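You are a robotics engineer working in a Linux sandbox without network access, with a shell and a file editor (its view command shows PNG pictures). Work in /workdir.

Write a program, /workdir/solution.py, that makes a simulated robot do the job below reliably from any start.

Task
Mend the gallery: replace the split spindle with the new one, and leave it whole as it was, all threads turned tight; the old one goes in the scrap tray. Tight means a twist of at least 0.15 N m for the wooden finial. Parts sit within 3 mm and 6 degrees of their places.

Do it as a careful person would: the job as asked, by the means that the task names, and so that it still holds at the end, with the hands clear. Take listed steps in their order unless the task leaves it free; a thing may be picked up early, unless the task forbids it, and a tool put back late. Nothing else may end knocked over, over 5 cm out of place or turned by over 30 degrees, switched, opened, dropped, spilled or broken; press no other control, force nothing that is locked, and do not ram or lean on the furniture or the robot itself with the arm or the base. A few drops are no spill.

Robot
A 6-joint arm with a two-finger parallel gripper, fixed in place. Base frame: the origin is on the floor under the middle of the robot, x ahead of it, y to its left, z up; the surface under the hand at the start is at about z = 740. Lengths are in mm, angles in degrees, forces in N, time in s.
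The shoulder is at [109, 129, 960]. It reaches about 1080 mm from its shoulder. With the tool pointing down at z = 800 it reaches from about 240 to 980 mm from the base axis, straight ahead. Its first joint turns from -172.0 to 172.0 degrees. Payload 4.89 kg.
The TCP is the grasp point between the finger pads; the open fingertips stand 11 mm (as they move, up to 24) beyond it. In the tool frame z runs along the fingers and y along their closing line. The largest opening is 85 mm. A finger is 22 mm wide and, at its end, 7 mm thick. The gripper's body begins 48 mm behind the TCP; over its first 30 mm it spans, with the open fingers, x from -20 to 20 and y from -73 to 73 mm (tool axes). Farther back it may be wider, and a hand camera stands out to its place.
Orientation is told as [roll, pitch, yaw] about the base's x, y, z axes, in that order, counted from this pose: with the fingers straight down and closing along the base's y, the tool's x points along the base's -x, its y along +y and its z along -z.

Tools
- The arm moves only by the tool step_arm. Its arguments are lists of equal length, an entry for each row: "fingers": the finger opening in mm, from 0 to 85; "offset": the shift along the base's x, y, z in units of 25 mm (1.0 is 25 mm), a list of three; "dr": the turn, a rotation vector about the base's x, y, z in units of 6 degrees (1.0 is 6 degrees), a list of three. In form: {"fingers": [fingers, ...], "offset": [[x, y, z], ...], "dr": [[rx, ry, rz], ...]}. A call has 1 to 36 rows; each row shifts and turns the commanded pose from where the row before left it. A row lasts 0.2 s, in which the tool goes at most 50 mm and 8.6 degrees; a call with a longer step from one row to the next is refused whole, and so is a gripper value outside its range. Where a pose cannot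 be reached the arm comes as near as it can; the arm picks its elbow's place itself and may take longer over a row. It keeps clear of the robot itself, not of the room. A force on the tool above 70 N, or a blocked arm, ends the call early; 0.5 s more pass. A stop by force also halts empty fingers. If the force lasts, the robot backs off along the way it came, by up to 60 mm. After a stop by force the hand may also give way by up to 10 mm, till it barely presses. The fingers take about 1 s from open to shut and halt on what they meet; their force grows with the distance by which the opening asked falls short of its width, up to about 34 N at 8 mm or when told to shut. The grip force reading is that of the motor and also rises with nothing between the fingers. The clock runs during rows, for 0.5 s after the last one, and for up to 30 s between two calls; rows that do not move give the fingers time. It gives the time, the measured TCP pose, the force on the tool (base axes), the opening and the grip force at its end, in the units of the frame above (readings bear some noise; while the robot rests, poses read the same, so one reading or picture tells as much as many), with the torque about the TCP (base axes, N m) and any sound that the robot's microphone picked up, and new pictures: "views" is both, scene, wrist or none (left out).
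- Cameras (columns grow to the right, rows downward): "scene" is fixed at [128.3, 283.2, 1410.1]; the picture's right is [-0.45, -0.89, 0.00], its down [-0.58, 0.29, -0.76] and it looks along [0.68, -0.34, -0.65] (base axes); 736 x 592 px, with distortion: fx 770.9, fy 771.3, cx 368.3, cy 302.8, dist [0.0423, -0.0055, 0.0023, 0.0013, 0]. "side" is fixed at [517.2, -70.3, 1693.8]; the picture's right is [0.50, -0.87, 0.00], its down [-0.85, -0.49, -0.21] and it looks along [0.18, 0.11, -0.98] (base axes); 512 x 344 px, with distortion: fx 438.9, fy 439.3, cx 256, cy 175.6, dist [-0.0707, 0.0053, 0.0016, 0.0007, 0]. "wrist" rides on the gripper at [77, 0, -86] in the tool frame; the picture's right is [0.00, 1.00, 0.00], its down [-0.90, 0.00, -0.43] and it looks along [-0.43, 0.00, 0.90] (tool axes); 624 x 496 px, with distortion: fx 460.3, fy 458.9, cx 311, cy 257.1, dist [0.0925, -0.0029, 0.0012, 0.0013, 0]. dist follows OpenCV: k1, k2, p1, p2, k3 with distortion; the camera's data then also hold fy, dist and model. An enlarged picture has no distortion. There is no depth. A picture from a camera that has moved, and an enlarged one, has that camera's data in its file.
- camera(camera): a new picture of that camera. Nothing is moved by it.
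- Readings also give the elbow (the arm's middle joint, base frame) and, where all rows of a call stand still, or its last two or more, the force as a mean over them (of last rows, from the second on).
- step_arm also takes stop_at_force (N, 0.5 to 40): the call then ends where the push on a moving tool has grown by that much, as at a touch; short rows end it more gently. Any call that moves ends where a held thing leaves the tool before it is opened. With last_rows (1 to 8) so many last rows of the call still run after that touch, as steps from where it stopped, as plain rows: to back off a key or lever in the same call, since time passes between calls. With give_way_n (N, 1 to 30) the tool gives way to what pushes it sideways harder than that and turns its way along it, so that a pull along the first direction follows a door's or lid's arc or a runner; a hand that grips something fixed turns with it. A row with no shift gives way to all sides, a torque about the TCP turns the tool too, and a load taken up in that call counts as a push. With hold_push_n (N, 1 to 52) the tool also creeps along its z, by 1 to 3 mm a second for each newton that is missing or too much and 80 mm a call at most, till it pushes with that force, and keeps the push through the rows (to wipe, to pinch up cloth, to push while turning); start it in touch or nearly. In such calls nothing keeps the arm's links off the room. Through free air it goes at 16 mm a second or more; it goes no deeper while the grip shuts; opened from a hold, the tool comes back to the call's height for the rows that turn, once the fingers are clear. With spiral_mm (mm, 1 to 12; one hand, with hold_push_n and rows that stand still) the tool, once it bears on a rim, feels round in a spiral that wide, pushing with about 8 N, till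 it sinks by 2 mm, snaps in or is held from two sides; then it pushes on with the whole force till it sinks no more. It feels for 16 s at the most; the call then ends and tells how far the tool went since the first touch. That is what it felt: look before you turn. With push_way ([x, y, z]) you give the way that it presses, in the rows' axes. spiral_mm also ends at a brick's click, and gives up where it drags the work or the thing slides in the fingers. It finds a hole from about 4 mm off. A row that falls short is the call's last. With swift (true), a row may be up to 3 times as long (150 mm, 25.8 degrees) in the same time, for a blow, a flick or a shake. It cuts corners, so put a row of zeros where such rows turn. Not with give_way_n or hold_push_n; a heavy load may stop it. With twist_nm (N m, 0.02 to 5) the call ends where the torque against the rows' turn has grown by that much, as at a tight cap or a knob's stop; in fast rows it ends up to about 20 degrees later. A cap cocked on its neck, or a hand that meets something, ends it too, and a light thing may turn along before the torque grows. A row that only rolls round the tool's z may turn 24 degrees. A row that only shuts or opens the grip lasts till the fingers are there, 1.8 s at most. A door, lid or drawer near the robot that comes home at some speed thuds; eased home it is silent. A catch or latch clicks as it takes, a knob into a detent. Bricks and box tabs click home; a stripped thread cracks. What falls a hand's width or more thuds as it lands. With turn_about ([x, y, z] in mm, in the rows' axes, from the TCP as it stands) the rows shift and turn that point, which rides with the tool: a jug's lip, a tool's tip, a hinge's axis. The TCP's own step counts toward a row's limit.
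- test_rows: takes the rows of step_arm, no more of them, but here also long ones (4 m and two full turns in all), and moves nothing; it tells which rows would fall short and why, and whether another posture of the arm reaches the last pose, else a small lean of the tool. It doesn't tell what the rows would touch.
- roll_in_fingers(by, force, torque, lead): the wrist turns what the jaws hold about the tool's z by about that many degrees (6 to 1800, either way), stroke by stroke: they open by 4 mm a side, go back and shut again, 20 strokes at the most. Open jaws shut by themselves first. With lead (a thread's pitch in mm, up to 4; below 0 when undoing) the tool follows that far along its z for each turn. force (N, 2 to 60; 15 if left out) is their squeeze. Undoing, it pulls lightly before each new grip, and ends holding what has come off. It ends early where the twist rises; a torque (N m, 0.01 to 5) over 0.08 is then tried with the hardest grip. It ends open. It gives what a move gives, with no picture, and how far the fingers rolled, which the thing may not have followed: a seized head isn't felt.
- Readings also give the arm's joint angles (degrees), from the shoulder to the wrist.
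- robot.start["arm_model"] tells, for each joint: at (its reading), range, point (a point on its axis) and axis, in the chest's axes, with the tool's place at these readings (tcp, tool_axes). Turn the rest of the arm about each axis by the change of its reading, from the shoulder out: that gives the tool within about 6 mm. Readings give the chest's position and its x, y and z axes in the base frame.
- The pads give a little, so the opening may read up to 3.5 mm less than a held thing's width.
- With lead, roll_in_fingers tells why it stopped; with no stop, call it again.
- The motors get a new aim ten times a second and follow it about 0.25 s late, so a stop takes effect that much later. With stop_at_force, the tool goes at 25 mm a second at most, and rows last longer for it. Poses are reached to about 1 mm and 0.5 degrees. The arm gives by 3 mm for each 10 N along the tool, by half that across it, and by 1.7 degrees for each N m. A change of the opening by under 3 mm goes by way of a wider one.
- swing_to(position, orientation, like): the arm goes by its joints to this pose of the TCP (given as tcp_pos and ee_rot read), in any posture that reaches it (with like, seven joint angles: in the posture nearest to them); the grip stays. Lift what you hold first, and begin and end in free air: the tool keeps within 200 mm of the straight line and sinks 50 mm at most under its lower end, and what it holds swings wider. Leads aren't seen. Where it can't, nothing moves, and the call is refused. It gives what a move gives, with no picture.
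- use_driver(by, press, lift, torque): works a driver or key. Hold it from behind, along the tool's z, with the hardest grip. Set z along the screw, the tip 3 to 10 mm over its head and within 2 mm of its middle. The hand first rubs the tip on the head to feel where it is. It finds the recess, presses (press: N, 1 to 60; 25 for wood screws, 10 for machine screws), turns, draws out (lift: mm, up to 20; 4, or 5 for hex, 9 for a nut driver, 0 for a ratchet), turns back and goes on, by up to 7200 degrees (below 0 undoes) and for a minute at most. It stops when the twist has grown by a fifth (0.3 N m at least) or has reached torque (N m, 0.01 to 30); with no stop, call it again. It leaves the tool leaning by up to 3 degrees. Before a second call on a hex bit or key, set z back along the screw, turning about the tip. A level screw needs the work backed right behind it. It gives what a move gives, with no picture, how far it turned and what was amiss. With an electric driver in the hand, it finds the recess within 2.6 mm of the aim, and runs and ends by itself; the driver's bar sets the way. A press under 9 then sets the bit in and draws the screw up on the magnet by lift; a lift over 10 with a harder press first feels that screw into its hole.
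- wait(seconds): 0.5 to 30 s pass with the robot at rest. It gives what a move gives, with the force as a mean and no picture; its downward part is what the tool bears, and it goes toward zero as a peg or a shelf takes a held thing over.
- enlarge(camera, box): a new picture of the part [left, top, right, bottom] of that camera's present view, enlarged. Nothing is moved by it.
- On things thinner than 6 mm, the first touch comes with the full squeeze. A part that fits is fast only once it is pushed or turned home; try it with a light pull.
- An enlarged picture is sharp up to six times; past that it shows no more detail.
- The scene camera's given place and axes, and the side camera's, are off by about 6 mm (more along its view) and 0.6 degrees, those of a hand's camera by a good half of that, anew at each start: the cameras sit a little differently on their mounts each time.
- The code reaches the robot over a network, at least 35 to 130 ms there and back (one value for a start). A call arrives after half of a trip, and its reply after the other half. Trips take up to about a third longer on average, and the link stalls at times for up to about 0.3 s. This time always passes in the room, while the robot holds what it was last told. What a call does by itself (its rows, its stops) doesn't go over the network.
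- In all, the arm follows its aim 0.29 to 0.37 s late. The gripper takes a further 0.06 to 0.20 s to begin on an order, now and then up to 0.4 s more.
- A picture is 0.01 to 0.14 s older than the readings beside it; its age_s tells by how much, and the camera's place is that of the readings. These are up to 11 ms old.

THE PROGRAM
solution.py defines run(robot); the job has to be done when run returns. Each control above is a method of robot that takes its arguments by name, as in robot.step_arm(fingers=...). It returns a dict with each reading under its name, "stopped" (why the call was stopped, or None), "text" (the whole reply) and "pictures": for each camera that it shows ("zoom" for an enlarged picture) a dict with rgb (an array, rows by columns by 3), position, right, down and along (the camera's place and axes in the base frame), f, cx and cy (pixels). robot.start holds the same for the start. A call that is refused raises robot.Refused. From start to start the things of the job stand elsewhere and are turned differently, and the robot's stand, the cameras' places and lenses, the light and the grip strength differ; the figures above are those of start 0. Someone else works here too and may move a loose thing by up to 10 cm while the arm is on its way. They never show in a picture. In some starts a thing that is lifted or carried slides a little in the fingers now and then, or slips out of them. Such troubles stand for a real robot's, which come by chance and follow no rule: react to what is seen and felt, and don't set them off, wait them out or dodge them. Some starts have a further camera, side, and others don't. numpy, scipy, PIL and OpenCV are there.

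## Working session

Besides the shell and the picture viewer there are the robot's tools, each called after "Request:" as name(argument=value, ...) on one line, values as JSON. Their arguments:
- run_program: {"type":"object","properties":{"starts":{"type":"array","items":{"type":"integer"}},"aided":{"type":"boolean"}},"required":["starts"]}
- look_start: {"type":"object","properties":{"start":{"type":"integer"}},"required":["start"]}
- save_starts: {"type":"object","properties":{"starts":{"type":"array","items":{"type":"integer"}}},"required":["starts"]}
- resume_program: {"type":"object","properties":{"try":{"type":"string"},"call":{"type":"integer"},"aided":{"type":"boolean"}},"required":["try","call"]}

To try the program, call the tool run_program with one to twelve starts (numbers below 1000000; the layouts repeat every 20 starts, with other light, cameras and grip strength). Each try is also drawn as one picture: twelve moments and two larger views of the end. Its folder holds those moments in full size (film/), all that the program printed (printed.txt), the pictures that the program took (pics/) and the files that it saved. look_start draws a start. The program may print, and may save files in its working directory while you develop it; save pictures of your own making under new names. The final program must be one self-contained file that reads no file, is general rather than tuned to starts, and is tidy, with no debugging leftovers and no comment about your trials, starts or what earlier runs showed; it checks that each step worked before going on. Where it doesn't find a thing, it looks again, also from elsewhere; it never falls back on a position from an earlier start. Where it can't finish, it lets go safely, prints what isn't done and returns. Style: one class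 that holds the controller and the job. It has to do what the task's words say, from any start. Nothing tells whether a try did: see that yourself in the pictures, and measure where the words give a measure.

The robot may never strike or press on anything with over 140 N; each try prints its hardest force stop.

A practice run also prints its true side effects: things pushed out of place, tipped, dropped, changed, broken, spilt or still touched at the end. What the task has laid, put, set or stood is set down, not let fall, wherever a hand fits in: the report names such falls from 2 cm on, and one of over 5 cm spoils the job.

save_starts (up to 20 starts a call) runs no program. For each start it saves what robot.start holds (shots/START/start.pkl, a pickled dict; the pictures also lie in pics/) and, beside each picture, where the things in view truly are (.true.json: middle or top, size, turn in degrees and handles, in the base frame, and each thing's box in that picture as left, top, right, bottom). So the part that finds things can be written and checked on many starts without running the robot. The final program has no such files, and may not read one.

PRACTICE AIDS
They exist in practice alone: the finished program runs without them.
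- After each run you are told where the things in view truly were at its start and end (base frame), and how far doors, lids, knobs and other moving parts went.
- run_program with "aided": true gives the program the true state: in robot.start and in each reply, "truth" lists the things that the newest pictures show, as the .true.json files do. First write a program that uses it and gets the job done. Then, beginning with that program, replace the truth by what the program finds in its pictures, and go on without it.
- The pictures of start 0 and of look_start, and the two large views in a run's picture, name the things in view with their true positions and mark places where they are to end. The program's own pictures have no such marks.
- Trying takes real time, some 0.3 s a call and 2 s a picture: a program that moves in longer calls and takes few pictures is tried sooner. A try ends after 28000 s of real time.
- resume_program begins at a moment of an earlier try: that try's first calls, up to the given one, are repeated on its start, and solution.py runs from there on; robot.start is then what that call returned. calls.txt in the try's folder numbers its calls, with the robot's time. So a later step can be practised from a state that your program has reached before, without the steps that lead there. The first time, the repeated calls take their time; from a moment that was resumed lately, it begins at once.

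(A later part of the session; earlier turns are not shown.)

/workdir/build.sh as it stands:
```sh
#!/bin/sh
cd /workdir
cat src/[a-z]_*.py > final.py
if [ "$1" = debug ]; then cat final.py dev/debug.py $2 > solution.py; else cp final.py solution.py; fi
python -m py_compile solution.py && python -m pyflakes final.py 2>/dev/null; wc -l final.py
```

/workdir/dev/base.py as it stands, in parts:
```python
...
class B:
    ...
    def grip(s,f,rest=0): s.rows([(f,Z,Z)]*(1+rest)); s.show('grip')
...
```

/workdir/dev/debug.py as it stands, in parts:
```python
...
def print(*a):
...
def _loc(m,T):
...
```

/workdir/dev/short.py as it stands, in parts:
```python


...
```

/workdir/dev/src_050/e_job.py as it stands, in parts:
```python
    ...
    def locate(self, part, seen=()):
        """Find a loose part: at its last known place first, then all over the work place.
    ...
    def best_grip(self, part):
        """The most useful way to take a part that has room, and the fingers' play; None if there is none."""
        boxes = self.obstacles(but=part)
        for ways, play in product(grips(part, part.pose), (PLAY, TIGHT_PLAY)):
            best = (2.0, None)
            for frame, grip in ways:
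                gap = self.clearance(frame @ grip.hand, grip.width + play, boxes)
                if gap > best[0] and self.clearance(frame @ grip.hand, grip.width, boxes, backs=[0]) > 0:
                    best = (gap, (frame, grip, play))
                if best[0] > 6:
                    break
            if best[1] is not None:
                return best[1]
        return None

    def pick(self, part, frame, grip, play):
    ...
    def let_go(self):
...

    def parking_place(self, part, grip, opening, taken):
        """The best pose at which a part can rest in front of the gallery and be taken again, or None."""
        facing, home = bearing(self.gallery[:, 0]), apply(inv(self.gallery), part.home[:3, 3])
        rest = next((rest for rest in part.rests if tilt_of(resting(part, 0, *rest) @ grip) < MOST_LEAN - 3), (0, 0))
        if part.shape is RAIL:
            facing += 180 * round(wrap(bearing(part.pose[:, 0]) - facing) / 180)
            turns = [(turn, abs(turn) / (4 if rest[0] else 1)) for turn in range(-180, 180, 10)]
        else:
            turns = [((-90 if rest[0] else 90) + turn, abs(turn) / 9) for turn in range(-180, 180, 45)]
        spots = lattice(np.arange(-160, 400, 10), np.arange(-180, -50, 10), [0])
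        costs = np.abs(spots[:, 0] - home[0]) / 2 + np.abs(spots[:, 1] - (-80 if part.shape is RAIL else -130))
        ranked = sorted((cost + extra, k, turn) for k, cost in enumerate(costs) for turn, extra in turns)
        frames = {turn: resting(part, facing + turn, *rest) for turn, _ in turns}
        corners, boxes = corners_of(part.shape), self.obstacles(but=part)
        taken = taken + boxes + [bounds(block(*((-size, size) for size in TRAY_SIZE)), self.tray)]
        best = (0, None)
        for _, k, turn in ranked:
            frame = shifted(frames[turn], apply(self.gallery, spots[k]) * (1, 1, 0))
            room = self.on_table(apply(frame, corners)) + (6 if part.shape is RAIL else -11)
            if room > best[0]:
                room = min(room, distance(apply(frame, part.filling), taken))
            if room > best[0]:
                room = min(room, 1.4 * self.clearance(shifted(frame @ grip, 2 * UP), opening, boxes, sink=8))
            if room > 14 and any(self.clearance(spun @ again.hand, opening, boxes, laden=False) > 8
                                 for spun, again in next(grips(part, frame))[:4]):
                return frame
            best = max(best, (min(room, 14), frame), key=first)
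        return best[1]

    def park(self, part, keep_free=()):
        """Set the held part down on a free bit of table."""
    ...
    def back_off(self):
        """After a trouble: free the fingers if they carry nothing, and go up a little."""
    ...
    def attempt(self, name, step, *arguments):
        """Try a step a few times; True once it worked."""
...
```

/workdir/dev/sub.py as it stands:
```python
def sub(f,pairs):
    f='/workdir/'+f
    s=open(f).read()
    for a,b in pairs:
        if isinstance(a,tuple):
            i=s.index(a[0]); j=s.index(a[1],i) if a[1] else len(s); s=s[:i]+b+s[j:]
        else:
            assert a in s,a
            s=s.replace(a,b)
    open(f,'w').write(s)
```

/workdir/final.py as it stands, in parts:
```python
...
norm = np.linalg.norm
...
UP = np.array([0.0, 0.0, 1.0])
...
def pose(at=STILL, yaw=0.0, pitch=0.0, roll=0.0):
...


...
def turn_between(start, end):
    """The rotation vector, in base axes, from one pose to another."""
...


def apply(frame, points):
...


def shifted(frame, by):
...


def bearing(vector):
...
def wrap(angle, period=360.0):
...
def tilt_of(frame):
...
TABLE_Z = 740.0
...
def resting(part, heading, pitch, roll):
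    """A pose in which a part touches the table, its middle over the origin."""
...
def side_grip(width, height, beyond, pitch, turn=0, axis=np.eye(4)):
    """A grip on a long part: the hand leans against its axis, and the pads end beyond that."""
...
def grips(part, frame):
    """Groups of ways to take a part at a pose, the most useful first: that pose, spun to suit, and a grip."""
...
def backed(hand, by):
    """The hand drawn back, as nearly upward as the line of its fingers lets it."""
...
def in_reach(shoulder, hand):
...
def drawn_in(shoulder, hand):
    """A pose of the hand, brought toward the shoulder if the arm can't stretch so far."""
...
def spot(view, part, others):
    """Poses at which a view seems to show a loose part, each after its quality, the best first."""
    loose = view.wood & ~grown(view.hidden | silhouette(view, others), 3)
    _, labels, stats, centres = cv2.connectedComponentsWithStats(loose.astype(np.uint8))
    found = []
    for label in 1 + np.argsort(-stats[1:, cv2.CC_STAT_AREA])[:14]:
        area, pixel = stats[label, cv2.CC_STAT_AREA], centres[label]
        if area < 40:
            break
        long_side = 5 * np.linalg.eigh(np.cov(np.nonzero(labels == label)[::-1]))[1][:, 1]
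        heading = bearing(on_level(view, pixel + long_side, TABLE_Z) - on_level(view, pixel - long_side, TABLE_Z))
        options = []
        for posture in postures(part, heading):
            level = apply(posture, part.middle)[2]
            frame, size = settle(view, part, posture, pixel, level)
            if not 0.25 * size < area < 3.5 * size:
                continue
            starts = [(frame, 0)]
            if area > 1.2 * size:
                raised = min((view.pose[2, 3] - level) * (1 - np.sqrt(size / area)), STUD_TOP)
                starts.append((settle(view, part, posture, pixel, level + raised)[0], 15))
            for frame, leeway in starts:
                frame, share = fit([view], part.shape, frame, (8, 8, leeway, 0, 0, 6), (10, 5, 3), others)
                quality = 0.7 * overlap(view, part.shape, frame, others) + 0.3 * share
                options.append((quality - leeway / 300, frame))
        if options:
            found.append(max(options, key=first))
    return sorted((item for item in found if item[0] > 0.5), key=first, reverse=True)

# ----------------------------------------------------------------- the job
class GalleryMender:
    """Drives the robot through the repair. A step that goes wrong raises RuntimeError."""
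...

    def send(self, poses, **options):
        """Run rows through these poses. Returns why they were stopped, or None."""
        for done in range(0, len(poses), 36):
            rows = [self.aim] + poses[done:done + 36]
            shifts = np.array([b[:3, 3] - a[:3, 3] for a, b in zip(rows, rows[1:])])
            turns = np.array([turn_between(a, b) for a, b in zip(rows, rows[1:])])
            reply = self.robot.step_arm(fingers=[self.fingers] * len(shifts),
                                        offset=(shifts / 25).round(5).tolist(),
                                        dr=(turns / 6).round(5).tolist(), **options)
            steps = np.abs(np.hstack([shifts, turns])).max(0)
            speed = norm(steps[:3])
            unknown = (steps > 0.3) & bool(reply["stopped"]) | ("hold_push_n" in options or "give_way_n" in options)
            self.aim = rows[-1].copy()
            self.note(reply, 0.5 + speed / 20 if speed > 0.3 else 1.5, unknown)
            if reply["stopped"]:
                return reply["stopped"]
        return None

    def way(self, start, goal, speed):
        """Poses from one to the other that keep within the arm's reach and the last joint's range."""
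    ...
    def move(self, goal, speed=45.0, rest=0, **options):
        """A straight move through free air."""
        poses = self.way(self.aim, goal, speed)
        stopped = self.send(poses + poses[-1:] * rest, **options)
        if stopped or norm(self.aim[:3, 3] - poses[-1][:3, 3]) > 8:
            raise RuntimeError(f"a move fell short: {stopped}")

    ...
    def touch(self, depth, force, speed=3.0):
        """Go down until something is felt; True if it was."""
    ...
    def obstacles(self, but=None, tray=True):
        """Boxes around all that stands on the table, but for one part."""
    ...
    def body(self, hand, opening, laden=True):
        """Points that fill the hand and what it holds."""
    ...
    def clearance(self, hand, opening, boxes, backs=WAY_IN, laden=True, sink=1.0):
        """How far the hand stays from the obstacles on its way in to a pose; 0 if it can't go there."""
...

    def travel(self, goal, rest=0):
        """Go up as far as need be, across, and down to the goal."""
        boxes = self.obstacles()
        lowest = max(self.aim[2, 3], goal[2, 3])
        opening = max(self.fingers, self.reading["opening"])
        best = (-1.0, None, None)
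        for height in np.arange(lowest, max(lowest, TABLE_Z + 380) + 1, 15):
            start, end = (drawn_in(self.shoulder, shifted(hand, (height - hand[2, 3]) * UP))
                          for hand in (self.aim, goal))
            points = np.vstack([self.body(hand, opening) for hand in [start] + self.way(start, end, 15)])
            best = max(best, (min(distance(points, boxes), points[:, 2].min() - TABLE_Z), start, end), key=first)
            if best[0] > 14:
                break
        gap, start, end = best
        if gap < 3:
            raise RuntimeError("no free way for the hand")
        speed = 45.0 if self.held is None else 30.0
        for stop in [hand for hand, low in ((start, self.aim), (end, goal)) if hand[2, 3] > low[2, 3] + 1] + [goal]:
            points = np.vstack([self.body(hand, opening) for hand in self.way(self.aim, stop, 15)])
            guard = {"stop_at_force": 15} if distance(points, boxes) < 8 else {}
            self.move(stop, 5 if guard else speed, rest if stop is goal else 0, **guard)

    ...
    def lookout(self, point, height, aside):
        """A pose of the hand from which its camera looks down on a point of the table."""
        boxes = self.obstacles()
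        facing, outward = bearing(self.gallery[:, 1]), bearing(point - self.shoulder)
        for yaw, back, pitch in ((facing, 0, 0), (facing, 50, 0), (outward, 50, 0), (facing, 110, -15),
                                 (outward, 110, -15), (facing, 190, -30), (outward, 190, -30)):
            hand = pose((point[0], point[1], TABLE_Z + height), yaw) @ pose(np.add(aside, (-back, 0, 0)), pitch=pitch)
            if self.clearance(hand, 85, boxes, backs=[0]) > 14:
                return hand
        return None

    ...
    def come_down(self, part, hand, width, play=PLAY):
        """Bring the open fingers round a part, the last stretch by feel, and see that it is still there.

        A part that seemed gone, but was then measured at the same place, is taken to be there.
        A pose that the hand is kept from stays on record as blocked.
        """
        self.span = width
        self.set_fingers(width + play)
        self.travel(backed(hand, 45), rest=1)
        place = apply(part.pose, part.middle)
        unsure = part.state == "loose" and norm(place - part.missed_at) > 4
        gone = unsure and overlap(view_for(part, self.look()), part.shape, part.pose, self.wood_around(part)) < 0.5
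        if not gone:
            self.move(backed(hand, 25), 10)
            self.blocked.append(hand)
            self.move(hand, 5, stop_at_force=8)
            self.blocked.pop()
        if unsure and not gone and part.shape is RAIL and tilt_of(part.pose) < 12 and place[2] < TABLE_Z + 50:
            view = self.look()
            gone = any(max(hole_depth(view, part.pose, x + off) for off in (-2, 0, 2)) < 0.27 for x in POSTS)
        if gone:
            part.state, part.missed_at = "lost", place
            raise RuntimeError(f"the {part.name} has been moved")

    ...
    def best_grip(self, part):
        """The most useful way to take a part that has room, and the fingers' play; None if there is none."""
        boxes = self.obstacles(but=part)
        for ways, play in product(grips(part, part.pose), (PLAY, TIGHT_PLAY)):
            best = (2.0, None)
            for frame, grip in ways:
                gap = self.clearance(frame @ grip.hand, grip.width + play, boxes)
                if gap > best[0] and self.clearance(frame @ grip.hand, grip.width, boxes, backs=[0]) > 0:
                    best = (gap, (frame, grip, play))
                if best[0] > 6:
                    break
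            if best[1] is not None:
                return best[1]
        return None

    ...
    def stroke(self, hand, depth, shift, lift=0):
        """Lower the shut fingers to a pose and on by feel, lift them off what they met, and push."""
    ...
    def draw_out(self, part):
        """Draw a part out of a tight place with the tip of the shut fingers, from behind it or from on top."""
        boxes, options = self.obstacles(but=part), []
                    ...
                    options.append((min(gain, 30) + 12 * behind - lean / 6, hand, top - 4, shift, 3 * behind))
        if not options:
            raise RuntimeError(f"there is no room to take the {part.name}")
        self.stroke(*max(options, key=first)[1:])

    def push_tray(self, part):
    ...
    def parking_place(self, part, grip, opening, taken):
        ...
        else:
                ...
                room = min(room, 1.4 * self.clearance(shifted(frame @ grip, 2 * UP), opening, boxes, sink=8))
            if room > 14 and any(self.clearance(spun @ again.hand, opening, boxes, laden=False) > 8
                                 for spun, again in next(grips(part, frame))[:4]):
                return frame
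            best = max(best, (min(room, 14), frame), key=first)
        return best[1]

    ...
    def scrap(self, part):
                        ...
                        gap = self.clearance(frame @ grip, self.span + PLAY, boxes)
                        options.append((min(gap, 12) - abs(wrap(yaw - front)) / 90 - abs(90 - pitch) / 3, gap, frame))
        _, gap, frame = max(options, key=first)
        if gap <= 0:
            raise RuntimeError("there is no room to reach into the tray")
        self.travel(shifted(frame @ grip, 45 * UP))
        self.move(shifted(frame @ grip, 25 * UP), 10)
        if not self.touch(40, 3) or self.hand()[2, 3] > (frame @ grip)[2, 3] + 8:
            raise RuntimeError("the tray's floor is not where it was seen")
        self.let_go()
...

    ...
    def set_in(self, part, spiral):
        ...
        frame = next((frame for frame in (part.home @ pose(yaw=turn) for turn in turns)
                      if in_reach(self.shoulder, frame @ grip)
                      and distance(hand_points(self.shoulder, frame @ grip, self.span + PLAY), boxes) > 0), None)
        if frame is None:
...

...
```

```bash
cd /workdir; python - <<'EOF'
import sys; sys.path.insert(0,'dev')
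from sub import sub
sub('src/d_motion.py',[
(('    def send(self, poses','            speed = norm(steps[:3])'),
'''    def rows(self, poses):
        """The rows that lead from the commanded pose through these."""
        pairs = list(zip([self.aim] + poses, poses))
        return dict(fingers=[self.fingers] * len(poses),
                    offset=[((b - a)[:3, 3] / 25).round(5).tolist() for a, b in pairs],
                    dr=[(turn_between(a, b) / 6).round(5).tolist() for a, b in pairs])

    def send(self, poses, **options):
        """Run rows through these poses. Returns why they were stopped, or None."""
        for done in range(0, len(poses), 36):
            stage = poses[done:done + 36]
            rows = self.rows(stage)
            reply = self.robot.step_arm(**rows, **options)
            steps = np.concatenate([25 * np.abs(rows["offset"]).max(0), 6 * np.abs(rows["dr"]).max(0)])
'''),
('self.aim = rows[-1].copy()','self.aim = stage[-1].copy()'),
('''f"a move fell short: {stopped}"''','''f"a move fell short: {stopped or 'out of reach'}"'''),
('''    def travel(self, goal, rest=0):''','''    def raised(self, hand, height):
        return drawn_in(self.shoulder, shifted(hand, (height - hand[2, 3]) * UP))

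    def can_go(self, goal):
        """Ask the robot whether the way up, across and down to a pose is in reach and clear of its own body."""
        height = max(self.aim[2, 3], goal[2, 3], TABLE_Z + 200)
        start, end = self.raised(self.aim, height), self.raised(goal, height)
        poses = [start, *self.way(start, end, 45)[2::3], end, goal]
        return "would fall short" not in self.robot.test_rows(**self.rows(poses))

    def best_of(self, options):
        """Of tuples that begin with a worth and a pose of the hand, the best one that the arm can go to."""
        return next((option[1:] for option in sorted(options, key=first, reverse=True) if self.can_go(option[1])), None)

    def travel(self, goal, rest=0):'''),
('''            start, end = (drawn_in(self.shoulder, shifted(hand, (height - hand[2, 3]) * UP))
                          for hand in (self.aim, goal))
''','''            start, end = self.raised(self.aim, height), self.raised(goal, height)
'''),
('''backs=[0]) > 14:
                return hand''','''backs=[0]) > 14 and self.can_go(hand):
                return hand'''),
])
sub('src/e_job.py',[
('''                gap = self.clearance(frame @ grip.hand, grip.width + play, boxes)
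                if gap > best[0] and self.clearance(frame @ grip.hand, grip.width, boxes, backs=[0]) > 0:
''','''                hand = frame @ grip.hand
                gap = self.clearance(hand, grip.width + play, boxes)
                if gap > best[0] and self.clearance(hand, grip.width, boxes, backs=[0]) > 0 and self.can_go(hand):
'''),
('''        if not options:
            raise RuntimeError(f"there is no room to take the {part.name}")
        self.stroke(*max(options, key=first)[1:])
''','''        best = self.best_of(options)
        if best is None:
            raise RuntimeError(f"there is no room to take the {part.name}")
        self.stroke(*best)
'''),
('''        if options:
            self.stroke(*max(options, key=first)[1:])
        return bool(options)
''','''        best = self.best_of(options)
        if best is not None:
            self.stroke(*best)
        return best is not None
'''),
('''            if room > 14 and any(self.clearance(spun @ again.hand, opening, boxes, laden=False) > 8
                                 for spun, again in next(grips(part, frame))[:4]):
                return frame
            best = max(best, (min(room, 14), frame), key=first)
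''','''            if room > best[0] and self.can_go(frame @ grip):
                hands = [spun @ again.hand for spun, again in next(grips(part, frame))[:4]]
                if room > 14 and any(self.clearance(hand, opening, boxes, laden=False) > 8 and self.can_go(hand)
                                     for hand in hands):
                    return frame
                best = max(best, (min(room, 14), frame), key=first)
'''),
('''                        options.append((min(gap, 12) - abs(wrap(yaw - front)) / 90 - abs(90 - pitch) / 3, gap, frame))
        _, gap, frame = max(options, key=first)
        if gap <= 0:
            raise RuntimeError("there is no room to reach into the tray")
        self.travel(shifted(frame @ grip, 45 * UP))
        self.move(shifted(frame @ grip, 25 * UP), 10)
        if not self.touch(40, 3) or self.hand()[2, 3] > (frame @ grip)[2, 3] + 8:
''','''                        worth = min(gap, 12) - abs(wrap(yaw - front)) / 90 - abs(90 - pitch) / 3
                        if gap > 0:
                            options.append((worth, frame @ grip))
        best = self.best_of(options)
        if best is None:
            raise RuntimeError("there is no room to reach into the tray")
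        hand = best[0]
        self.travel(shifted(hand, 45 * UP))
        self.move(shifted(hand, 25 * UP), 10)
        if not self.touch(40, 3) or self.hand()[2, 3] > hand[2, 3] + 8:
'''),
('''                      if in_reach(self.shoulder, frame @ grip)
''','''                      if in_reach(self.shoulder, frame @ grip) and self.can_go(frame @ grip)
'''),
('''        self.travel(backed(hand, 45), rest=1)
        place = apply(part.pose, part.middle)
''','''        self.blocked.append(hand)
        self.travel(backed(hand, 45), rest=1)
        place = apply(part.pose, part.middle)
'''),
('''            self.blocked.append(hand)
            self.move(hand, 5, stop_at_force=8)
            self.blocked.pop()
''','''            self.move(hand, 5, stop_at_force=8)
        self.blocked.pop()
'''),
])
EOF
./build.sh; awk 'length>120' final.py; grep -n "blocked" final.py
```

```text
1612 final.py
690:        self.finials, self.parts, self.fixed_wood, self.fixtures, self.blocked = [], [], [], [], []
828:        if any(norm((hand - other)[:3, 3]) < 6 and norm(turn_between(hand, other)) < 20 for other in self.blocked):
1117:        A pose that the hand is kept from stays on record as blocked.
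1121:        self.blocked.append(hand)
1129:        self.blocked.pop()
```

```bash
cd /workdir; python - <<'EOF'
import sys; sys.path.insert(0,'dev')
from sub import sub
sub('src/e_job.py',[
(('            if room > best[0] and self.can_go(frame @ grip):','        return best[1]\n\n    def park('),
'''            if room > 14 and self.can_take(part, frame, opening, boxes) and self.can_go(frame @ grip):
                return frame
            if min(room, 14) > best[0] and self.can_go(frame @ grip):
                best = (min(room, 14), frame)
'''),
('''    def parking_place(self''','''    def can_take(self, part, frame, opening, boxes):
        """Whether a part that rests at a pose could be taken in one of the most useful ways."""
        hands = [spun @ grip.hand for spun, grip in next(grips(part, frame))[:4]]
        return any(self.clearance(hand, opening, boxes, laden=False) > 8 and self.can_go(hand) for hand in hands)

    def parking_place(self'''),
])
EOF
cat > dev/inject3.py <<'EOF'


# ---- practice only: lay the right finial at a chosen place, then go on
PLACE=[(92,-190,90),(92,-190,-90),(150,-185,60),(60,-185,120)]
_screw=GalleryMender.screw_on
_cg=GalleryMender.can_go
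def can_go(m,h):
    r=_cg(m,h)
    if not r: print('      CANT',_loc(m,h))
    return r
GalleryMender.can_go=can_go
def mend(m):
    m.attempt('s',m.survey)
    f=m.finials[1]
    m.attempt('off',m.take_off,f)
    for u,v,yaw in PLACE:
        try:
            m.locate(f)
            # grip that lets it be laid down with the hand upright or leaning to the left
            want=shifted(resting(f,bearing(m.gallery[:,0])+yaw,90,0),apply(m.gallery,(u,v,0))*(1,1,0))
            boxes=m.obstacles(but=f); done=False
            for pitch in (-45,-55,-35):
              for spin in range(0,360,15):
                g=side_grip(f.width,20,9,pitch)
                fr=pose(f.pose[:3,3],spin)
                if tilt_of(f.pose)<10 and m.clearance(fr@g.hand,36,boxes)>5 and m.can_go(fr@g.hand):
                    done=True; break
              if done: break
            m.pick(f,fr,g,13)
            for back in (0,):
                h=want@g.hand
                if not m.can_go(h):
                    # lay it turned, as near as the arm can
                    for t in (20,-20,40,-40,60,-60,90,-90,180):
                        w=shifted(resting(f,bearing(m.gallery[:,0])+yaw+t,90,0),apply(m.gallery,(u,v,0))*(1,1,0))
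                        if in_reach(m.shoulder,w@g.hand) and m.can_go(w@g.hand): h=w@g.hand; print('turned',t); break
            m.travel(shifted(h,40*UP)); m.move(shifted(h,20*UP),10); m.touch(40,3); m.let_go()
            print('LAID',_loc(m,f.pose))
        except RuntimeError as e: print('INJ failed',e); m.back_off()
        ok=m.attempt('take',m.take_off,f); print('STEP',ok)
    print('STEP',m.attempt('on',m.screw_on,f))
    m.attempt("withdraw", m.withdraw)
GalleryMender.mend=mend
EOF
./build.sh debug dev/inject3.py
```

```text
1615 final.py
```

Request:
run_program(starts=[855])

```text
start 855: the program ran to its end; ended at 781 s after 662 calls; force stops 0; side effects: none; picture: runs/057_start855/film.png
truly, at the start (base frame, mm): spindle middle [358.0, -639.0, 803.0], turned -135.0 degrees; spindle middle [336.0, -492.0, 794.0], turned -135.0 degrees; spindle middle [307.0, -689.0, 803.0], turned -135.0 degrees; spindle middle [282.0, -715.0, 803.0], turned -135.0 degrees; spindle middle [257.0, -740.0, 803.0], turned -135.0 degrees; gallery hand rail middle [307.0, -689.0, 848.0], turned -135.0 degrees; wooden finial middle [385.0, -612.0, 875.0], turned -135.0 degrees; wooden finial middle [230.0, -767.0, 875.0], turned -135.0 degrees; split spindle middle [333.0, -664.0, 803.0], turned -135.0 degrees; scrap tray top [88.0, -810.0, 744.0], turned -135.0 degrees
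truly, at the end (base frame, mm): spindle middle [358.0, -639.0, 803.0], turned -135.0 degrees; spindle middle [336.0, -492.0, 794.0], turned -135.0 degrees; spindle middle [307.0, -689.0, 803.0], turned -135.0 degrees; spindle middle [282.0, -715.0, 803.0], turned -135.0 degrees; spindle middle [257.0, -740.0, 803.0], turned -135.0 degrees; gallery hand rail middle [307.0, -689.0, 848.0], turned -135.0 degrees; wooden finial middle [385.0, -612.0, 875.0], turned -135.0 degrees; wooden finial middle [230.0, -767.0, 875.0], turned 8.0 degrees; split spindle middle [333.0, -664.0, 803.0], turned -135.0 degrees; scrap tray top [88.0, -810.0, 744.0], turned -135.0 degrees; scrap tray middle [88.0, -810.0, 753.0], turned -135.0 degrees; gallery leaflet middle [430.0, -865.0, 873.0], turned -123.0 degrees
```

```bash
cd /workdir; grep -vE 'fit share|roll |hole' runs/057*/log.txt | cut -c1-200 | head -120
```

```text
  measure['new spindle', '', ''] t=38.5 call=29 hand=[-162.4 -188.8  200.2] y90.1 t0.2 o=85.2 F=[ 0.5  0.6 -0.9] r=True pose=[-160.2 -119.5    7.7] y-26.2 t0.0 loose cpu=0.8
 locate['new spindle', ''] t=38.5 call=29 hand=[-162.4 -188.8  200.2] y90.1 t0.2 o=85.2 F=[ 0.5  0.6 -0.9] r= pose=[-160.2 -119.5    7.7] y-26.2 t0.0 loose cpu=1.5
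 find_tray[] t=44.5 call=34 hand=[255.9 -79.7 259.3] y90.1 t0.4 o=85.2 F=[0.6 0.3 0.4] r=True [240.6 -70.7   0. ] y179.9 t0.0 cpu=1.5
survey[] t=44.5 call=34 hand=[255.9 -79.7 259.3] y90.1 t0.4 o=85.2 F=[0.6 0.3 0.4] r= G=[ 307.4 -689.5  740.7] -134.96 mount=[-76.8  -1.9  83.6] table=[-215.  -210.    -0.7] cpu=7.8
find_tray[] t=47.7 call=38 hand=[241.9 -70.7 189.6] y90.1 t0.2 o=85.2 F=[-0.2 -0.2  0.1] r=True [240.1 -70.3   0. ] y179.8 t0.0 cpu=0.7
 comes_free[] t=68.9 call=47 hand=[110.   -0.1 151.8] y-145.3 t0.2 o=24.1 F=[-1.  -0.4  1.2] r=False  cpu=0.0
 comes_free[] t=81.2 call=53 hand=[110.3   0.  152.1] y-145.5 t0.1 o=24.1 F=[-1.1  0.7  1.7] r=False  cpu=0.0
 comes_free[] t=95.8 call=60 hand=[110.2   0.1 152.1] y-145.5 t0.1 o=23.5 F=[-0.5  1.9  0.8] r=False  cpu=0.0
 comes_free[] t=108.3 call=66 hand=[110.2  -0.1 151.6] y-145.7 t0.2 o=23.1 F=[ 0.1  1.1 -0.5] r=False  cpu=0.0
 comes_free[] t=120.9 call=72 hand=[110.6   0.2 152.2] y-145.6 t0.1 o=23.3 F=[-0.7  0.8  1.3] r=False  cpu=0.0
 comes_free[] t=133.4 call=78 hand=[110.4   0.1 152.1] y-145.5 t0.1 o=23.5 F=[1.2 1.  2.4] r=False  cpu=0.0
 comes_free[] t=149.2 call=86 hand=[110.5   0.4 161.3] y-145.5 t0.1 o=23.9 F=[-0.2 -0.1 -0.1] r=True  cpu=0.0
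unscrew['right finial'] t=150.6 call=87 hand=[110.6   0.3 173.3] y-145.5 t0.1 o=23.9 F=[-0.1 -0.7 -0.6] r=  cpu=0.3
 check_grip[] t=157.8 call=98 hand=[ 109.5 -140.4   68.3] y90.4 t0.1 o=23.9 F=[-0.3 -0.4  0.5] r= pose=[ 109.5 -140.4   39.3] y90.4 t0.1 held cpu=0.1
 touch[55, 3] t=162.4 call=100 hand=[ 110.2 -140.2   30.9] y90.4 t0.1 o=23.9 F=[ 0.3 -0.4  0.2] r=True  cpu=0.0
 let_go[] t=165.4 call=102 hand=[ 109.9 -140.3   75.2] y89.9 t0.1 o=36.6 F=[-0.3  0.1 -0.2] r=  cpu=0.0
park['right finial'] t=165.4 call=102 hand=[ 109.9 -140.3   75.2] y89.9 t0.1 o=36.6 F=[-0.3  0.1 -0.2] r=  cpu=0.6
 measure['right finial', '', ''] t=172.3 call=112 hand=[ 110.5 -211.1  198.8] y89.9 t0.1 o=85.3 F=[ 0.9 -0.4  0.3] r=True pose=[ 110.  -139.6    0.5] y90.2 t0.0 loose cpu=1.3
locate['right finial'] t=172.3 call=112 hand=[ 110.5 -211.1  198.8] y89.9 t0.1 o=85.3 F=[ 0.9 -0.4  0.3] r= pose=[ 110.  -139.6    0.5] y90.2 t0.0 loose cpu=1.3
!pick['right finial', '', '', 13] t=179.8 call=117 hand=[ 120.9 -150.4   74.7] y135.2 t44.8 o=35.9 F=[-0.5  0.3  0.3] RuntimeError('the right finial has been moved')
INJ failed the right finial has been moved
find_tray[] t=188.4 call=123 hand=[239.7 -70.2 188.4] y90.3 t0.2 o=85.2 F=[ 0.3 -0.5 -0.2] r=True [239.9 -70.5   0. ] y179.9 t0.0 cpu=1.0
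 measure['right finial', '', ''] t=200.9 call=137 hand=[ 152.4 -247.2  200.2] y90.3 t0.0 o=85.2 F=[-0.6  0.8  0.7] r=True pose=[ 152.5 -177.5   -0.1] y85.1 t0.0 loose cpu=1.2
locate['right finial'] t=200.9 call=137 hand=[ 152.4 -247.2  200.2] y90.3 t0.0 o=85.2 F=[-0.6  0.8  0.7] r= pose=[ 152.5 -177.5   -0.1] y85.1 t0.0 loose cpu=3.2
pick['right finial', '', '', 13.0] t=213.9 call=146 hand=[ 152.1 -177.2   53.6] y89.8 t0.1 o=23.8 F=[-0.7  1.4  0.1] r= pose=[ 152.1 -177.6   25. ] y89.8 t0.1 held cpu=0.1
check_grip[] t=213.9 call=147 hand=[ 152.1 -177.2   53.6] y89.8 t0.1 o=23.8 F=[-0.7  1.4  0.1] r= pose=[ 152.1 -177.6   25. ] y89.8 t0.1 held cpu=0.1
 check_grip[] t=217.6 call=158 hand=[ 109.8 -139.3   67.2] y90.3 t0.0 o=23.8 F=[-0.4  0.1  0.6] r= pose=[ 109.8 -139.7   38.6] y90.3 t0.0 held cpu=0.1
 touch[55, 3] t=222.3 call=160 hand=[ 109.8 -139.3   28.5] y90.2 t0.0 o=23.8 F=[-0.7 -0.1 -0.1] r=True  cpu=0.0
 let_go[] t=225.3 call=162 hand=[ 110.2 -139.8   73.3] y90.2 t0.0 o=37.1 F=[-0.6  0.   0.2] r=  cpu=0.0
park['right finial'] t=225.3 call=162 hand=[ 110.2 -139.8   73.3] y90.2 t0.0 o=37.1 F=[-0.6  0.   0.2] r=  cpu=0.3
STEP True
 measure['right finial', '', ''] t=231.7 call=172 hand=[ 109.  -210.1  199. ] y89.7 t0.0 o=84.9 F=[0.5 0.3 0.2] r=True pose=[ 109.8 -139.7    0.1] y89.6 t0.0 loose cpu=0.9
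locate['right finial'] t=231.7 call=172 hand=[ 109.  -210.1  199. ] y89.7 t0.0 o=84.9 F=[0.5 0.3 0.2] r= pose=[ 109.8 -139.7    0.1] y89.6 t0.0 loose cpu=0.9
pick['right finial', '', '', 13] t=246.1 call=180 hand=[ 120.1 -150.9   53.9] y135.0 t44.9 o=23.6 F=[-1.  -0.5 -0.1] r= pose=[ 109.1 -139.8   24.8] y134.9 t0.1 held cpu=0.1
      CANT [  92.  -198.2   26.3] y-90.0 t45.0
      CANT [  94.8 -197.7   26.3] y-70.0 t45.0
      CANT [  89.2 -197.7   26.3] y-110.0 t45.0
      CANT [  97.3 -196.3   26.3] y-50.0 t45.0
      CANT [  86.7 -196.3   26.3] y-130.0 t45.0
turned 60
touch[40, 3] t=256.5 call=190 hand=[  98.1 -193.9   26.8] y-29.7 t44.8 o=23.6 F=[0.6 1.4 1.4] r=True  cpu=0.0
let_go[] t=259.3 call=192 hand=[  98.  -194.2   71.8] y-29.7 t44.7 o=35.7 F=[ 0.3 -0.4  0.5] r=  cpu=0.0
LAID [  73.  -179.5   11. ] y-10.3 t89.8
find_tray[] t=265.3 call=196 hand=[238.8 -70.  188.8] y90.1 t0.1 o=85.5 F=[1.  0.9 0.2] r=True [240.3 -70.3   0. ] y179.9 t0.0 cpu=0.7
 measure['right finial', '', ''] t=272.9 call=206 hand=[  89.8 -259.8  199.2] y90.0 t0.0 o=85.5 F=[-0.1 -0.7 -1. ] r=True pose=[  71.7 -181.5   15.9] y169.6 t98.7 loose cpu=1.2
locate['right finial'] t=272.9 call=206 hand=[  89.8 -259.8  199.2] y90.0 t0.0 o=85.5 F=[-0.1 -0.7 -1. ] r= pose=[  71.7 -181.5   15.9] y169.6 t98.7 loose cpu=1.2
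      CANT [  98.9 -195.9   26. ] y-27.8 t53.7
      CANT [  98.9 -195.9   26. ] y-27.8 t53.7
pick['right finial', '', '', 13.0] t=289.3 call=217 hand=[  89.8 -191.5   51.8] y-27.8 t8.6 o=23.2 F=[ 0.6 -0.7 -0.7] r= pose=[  71.9 -182.    41.3] y151.5 t98.6 held cpu=0.1
check_grip[] t=289.3 call=218 hand=[  89.8 -191.5   51.8] y-27.8 t8.6 o=23.2 F=[ 0.6 -0.7 -0.7] r= pose=[  71.9 -182.    41.3] y151.5 t98.6 held cpu=0.1
      CANT [ 110.  -162.3   23.7] y-90.0 t55.0
      CANT [ 110.  -158.2   25.6] y-90.0 t45.0
 check_grip[] t=298.3 call=232 hand=[ 111.9 -140.1   63.5] y179.9 t0.1 o=23.2 F=[ 0.8  0.3 -1. ] r= pose=[ 130.4 -140.1   50.1] y-45.1 t90.1 held cpu=0.1
 touch[55, 3] t=302.7 call=234 hand=[ 111.8 -140.1   28. ] y179.8 t0.1 o=23.2 F=[0.5 0.7 0.7] r=True  cpu=0.0
 let_go[] t=305.7 call=236 hand=[ 111.1 -140.    73.2] y179.8 t0.2 o=36.8 F=[ 0.5  0.1 -0.1] r=  cpu=0.0
park['right finial'] t=305.7 call=236 hand=[ 111.1 -140.    73.2] y179.8 t0.2 o=36.8 F=[ 0.5  0.1 -0.1] r=  cpu=0.5
find_tray[] t=310.5 call=240 hand=[239.2 -70.8 189.5] y90.4 t0.2 o=84.8 F=[-0.2  0.8  0.7] r=True [239.8 -70.3   0. ] y179.9 t0.0 cpu=0.8
 measure['right finial', '', ''] t=317.9 call=250 hand=[ 109.7 -210.8  199.4] y89.9 t0.1 o=84.8 F=[ 0.2  0.5 -0.4] r=True pose=[ 128.4 -139.9   11.1] y169.9 t87.2 loose cpu=1.2
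locate['right finial'] t=317.9 call=250 hand=[ 109.7 -210.8  199.4] y89.9 t0.1 o=84.8 F=[ 0.2  0.5 -0.4] r= pose=[ 128.4 -139.9   11.1] y169.9 t87.2 loose cpu=1.2
pick['right finial', '', '', 13.0] t=332.9 call=260 hand=[  99.5 -140.7   51.8] y-179.1 t42.0 o=23.3 F=[-0.5 -1.3 -0.7] r= pose=[ 128.2 -140.4   35.1] y-176.4 t87.0 held cpu=0.1
check_grip[] t=332.9 call=261 hand=[  99.5 -140.7   51.8] y-179.1 t42.0 o=23.3 F=[-0.5 -1.3 -0.7] r= pose=[ 128.2 -140.4   35.1] y-176.4 t87.0 held cpu=0.1
      CANT [ 110.  -145.1   28.8] y90.0 t45.0
      CANT [ 100.  -145.1   28.8] y90.0 t45.0
      CANT [ 120.  -145.1   28.8] y90.0 t45.0
      CANT [  90.  -145.1   28.8] y90.0 t45.0
      CANT [ 110.  -155.1   28.8] y90.0 t45.0
      CANT [ 110.  -155.1   28.8] y90.0 t45.0
      CANT [ 100.  -155.1   28.8] y90.0 t45.0
      CANT [ 100.  -155.1   28.8] y90.0 t45.0
      CANT [ 120.  -155.1   28.8] y90.0 t45.0
      CANT [ 120.  -155.1   28.8] y90.0 t45.0
      CANT [  90.  -155.1   28.8] y90.0 t45.0
      CANT [  90.  -155.1   28.8] y90.0 t45.0
      CANT [ 110.  -165.1   28.8] y90.0 t45.0
      CANT [ 110.  -165.1   28.8] y90.0 t45.0
      STOP step_arm stopped in row 23: the held thing left the tool; the commanded pose is now the measured one
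!park['right finial'] t=343.4 call=293 hand=[  93.7 -140.4   69. ] y25.0 t44.7 o=0.0 F=[ 0.6 -0.5  0.2] RuntimeError('the right finial slipped from the fingers')
Trying to take: the right finial slipped from the fingers
find_tray[] t=352.8 call=299 hand=[238.6 -70.4 189.6] y90.1 t0.2 o=85.1 F=[-0.5  0.   0.9] r=True [239.7 -70.2   0. ] y179.9 t0.0 cpu=0.7
 measure['right finial', '', ''] t=364.6 call=313 hand=[ 126.2 -232.6  199.7] y90.1 t0.2 o=85.1 F=[ 0.7  0.4 -0.6] r=True pose=[ 126.2 -161.4   -0.4] y92.6 t0.0 loose cpu=1.1
locate['right finial'] t=364.6 call=313 hand=[ 126.2 -232.6  199.7] y90.1 t0.2 o=85.1 F=[ 0.7  0.4 -0.6] r= pose=[ 126.2 -161.4   -0.4] y92.6 t0.0 loose cpu=2.5
pick['right finial', '', '', 13.0] t=377.1 call=322 hand=[ 125.9 -161.9   53.5] y90.1 t0.3 o=23.1 F=[ 0.1 -0.2  0.3] r= pose=[ 126.  -161.6   24.7] y90.1 t0.3 held cpu=0.1
check_grip[] t=377.1 call=323 hand=[ 125.9 -161.9   53.5] y90.1 t0.3 o=23.1 F=[ 0.1 -0.2  0.3] r= pose=[ 126.  -161.6   24.7] y90.1 t0.3 held cpu=0.1
 check_grip[] t=380.6 call=334 hand=[ 109.2 -140.2   68.1] y90.1 t0.3 o=23.1 F=[ 0.9  0.3 -0.2] r= pose=[ 109.2 -140.2   39.3] y90.1 t0.3 held cpu=0.1
 touch[55, 3] t=385.3 call=336 hand=[ 109.4 -139.9   28.1] y90.1 t0.3 o=23.1 F=[ 1.2 -0.7 -0.4] r=True  cpu=0.0
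 let_go[] t=388.0 call=338 hand=[ 109.4 -139.8   73. ] y90.1 t0.3 o=36.3 F=[-0.4  0.8  0.3] r=  cpu=0.0
park['right finial'] t=388.0 call=338 hand=[ 109.4 -139.8   73. ] y90.1 t0.3 o=36.3 F=[-0.4  0.8  0.3] r=  cpu=0.3
STEP True
 measure['right finial', '', ''] t=394.5 call=348 hand=[ 109.1 -209.6  198.3] y90.1 t0.2 o=85.2 F=[-0.1 -0.3 -1. ] r=True pose=[ 109.3 -140.3    0.5] y90.9 t0.0 loose cpu=1.0
locate['right finial'] t=394.5 call=348 hand=[ 109.1 -209.6  198.3] y90.1 t0.2 o=85.2 F=[-0.1 -0.3 -1. ] r= pose=[ 109.3 -140.3    0.5] y90.9 t0.0 loose cpu=1.0
pick['right finial', '', '', 13] t=408.6 call=356 hand=[ 119.8 -151.3   54.7] y135.0 t45.0 o=24.0 F=[0.2 0.2 0.1] r= pose=[ 109.3 -140.7   26.6] y135.0 t0.0 held cpu=0.1
touch[40, 3] t=417.4 call=361 hand=[ 153.8 -178.6   26.4] y60.2 t45.1 o=24.0 F=[0.6 0.7 0.6] r=True  cpu=0.0
let_go[] t=420.2 call=363 hand=[ 153.1 -178.2   71.4] y60.2 t45.0 o=36.3 F=[-0.8 -0.2  0. ] r=  cpu=0.0
LAID [ 139.8 -202.9   11.4] y-155.1 t90.1
find_tray[] t=425.0 call=367 hand=[239.3 -70.  189.3] y90.2 t0.1 o=85.2 F=[-0.2 -0.7 -0.4] r=True [239.9 -70.3   0. ] y179.9 t0.0 cpu=0.8
 measure['right finial', '', ''] t=432.2 call=377 hand=[ 149.3 -254.4  198.5] y90.2 t0.2 o=85.2 F=[0.  0.3 0.4] r=True pose=[ 137.9 -203.3   12.7] y-98.7 t90.8 loose cpu=1.4
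locate['right finial'] t=432.2 call=377 hand=[ 149.3 -254.4  198.5] y90.2 t0.2 o=85.2 F=[0.  0.3 0.4] r= pose=[ 137.9 -203.3   12.7] y-98.7 t90.8 loose cpu=1.4
pick['right finial', '', '', 13.0] t=446.9 call=386 hand=[ 151.1 -177.9   51.6] y60.2 t45.9 o=23.5 F=[ 0.  -1.4  0.8] r= pose=[ 136.8 -202.8   37.2] y-115.3 t90.9 held cpu=0.1
check_grip[] t=446.9 call=387 hand=[ 151.1 -177.9   51.6] y60.2 t45.9 o=23.5 F=[ 0.  -1.4  0.8] r= pose=[ 136.8 -202.8   37.2] y-115.3 t90.9 held cpu=0.1
      CANT [ 110.  -144.8   27.7] y90.0 t45.0
      CANT [ 100.  -144.8   27.7] y90.0 t45.0
      CANT [ 120.  -144.8   27.7] y90.0 t45.0
      CANT [  90.  -144.8   27.7] y90.0 t45.0
      CANT [ 110.  -154.8   27.7] y90.0 t45.0
      CANT [ 110.  -154.8   27.7] y90.0 t45.0
      CANT [ 100.  -154.8   27.7] y90.0 t45.0
      CANT [ 100.  -154.8   27.7] y90.0 t45.0
      CANT [ 120.  -154.8   27.7] y90.0 t45.0
      CANT [ 120.  -154.8   27.7] y90.0 t45.0
      CANT [  90.  -154.8   27.7] y90.0 t45.0
      CANT [  90.  -154.8   27.7] y90.0 t45.0
      CANT [ 110.  -164.8   27.7] y90.0 t45.0
      CANT [ 110.  -164.8   27.7] y90.0 t45.0
 check_grip[] t=456.3 call=420 hand=[  93.5 -139.7   68.4] y0.1 t45.2 o=23.5 F=[ 0.6 -0.1  0.3] r= pose=[ 108.4 -139.6   39.9] y0.2 t0.2 held cpu=0.1
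 touch[55, 3] t=460.9 call=422 hand=[  94.7 -139.9   28.2] y0.1 t45.2 o=23.5 F=[-0.7 -0.3  0. ] r=True  cpu=0.0
 let_go[] t=464.1 call=424 hand=[  94.3 -140.2   73. ] y0.1 t45.1 o=36.9 F=[0.3 0.7 1. ] r=  cpu=0.0
park['right finial'] t=464.1 call=424 hand=[  94.3 -140.2   73. ] y0.1 t45.1 o=36.9 F=[0.3 0.7 1. ] r=  cpu=0.7
find_tray[] t=469.5 call=428 hand=[239.1 -70.5 188.9] y90.1 t0.0 o=84.9 F=[ 0.2  0.3 -0.1] r=True [240.  -69.9   0. ] y179.9 t0.0 cpu=0.8
 measure['right finial', '', ''] t=476.9 call=438 hand=[ 108.7 -209.9  200.4] y90.1 t0.4 o=84.9 F=[-0.6  0.1 -0.1] r=True pose=[ 111.1 -139.6    0.4] y106.3 t0.0 loose cpu=1.0
locate['right finial'] t=476.9 call=438 hand=[ 108.7 -209.9  200.4] y90.1 t0.4 o=84.9 F=[-0.6  0.1 -0.1] r= pose=[ 111.1 -139.6    0.4] y106.3 t0.0 loose cpu=1.0
```

```bash
cd /workdir; grep -E 'STEP|Trying|LAID|INJ|turned|^ *!' runs/057*/log.txt | cut -c1-200; cat > dev/cant.py <<'EOF'


_cgo=GalleryMender.can_go
def can_go(m,h):
    r=_cgo(m,h)
    if not r: print('      CANT',_loc(m,h))
    return r
GalleryMender.can_go=can_go
EOF
cat dev/cant.py dev/short.py > dev/cs.py; ./build.sh debug dev/cs.py
```

```text
!pick['right finial', '', '', 13] t=179.8 call=117 hand=[ 120.9 -150.4   74.7] y135.2 t44.8 o=35.9 F=[-0.5  0.3  0.3] RuntimeError('the right finial has been moved')
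INJ failed the right finial has been moved
STEP True
turned 60
LAID [  73.  -179.5   11. ] y-10.3 t89.8
!park['right finial'] t=343.4 call=293 hand=[  93.7 -140.4   69. ] y25.0 t44.7 o=0.0 F=[ 0.6 -0.5  0.2] RuntimeError('the right finial slipped from the fingers')
Trying to take: the right finial slipped from the fingers
STEP True
LAID [ 139.8 -202.9   11.4] y-155.1 t90.1
STEP True
LAID [  69.2 -202.7   11. ] y10.2 t90.1
STEP True
STEP True
1615 final.py
```

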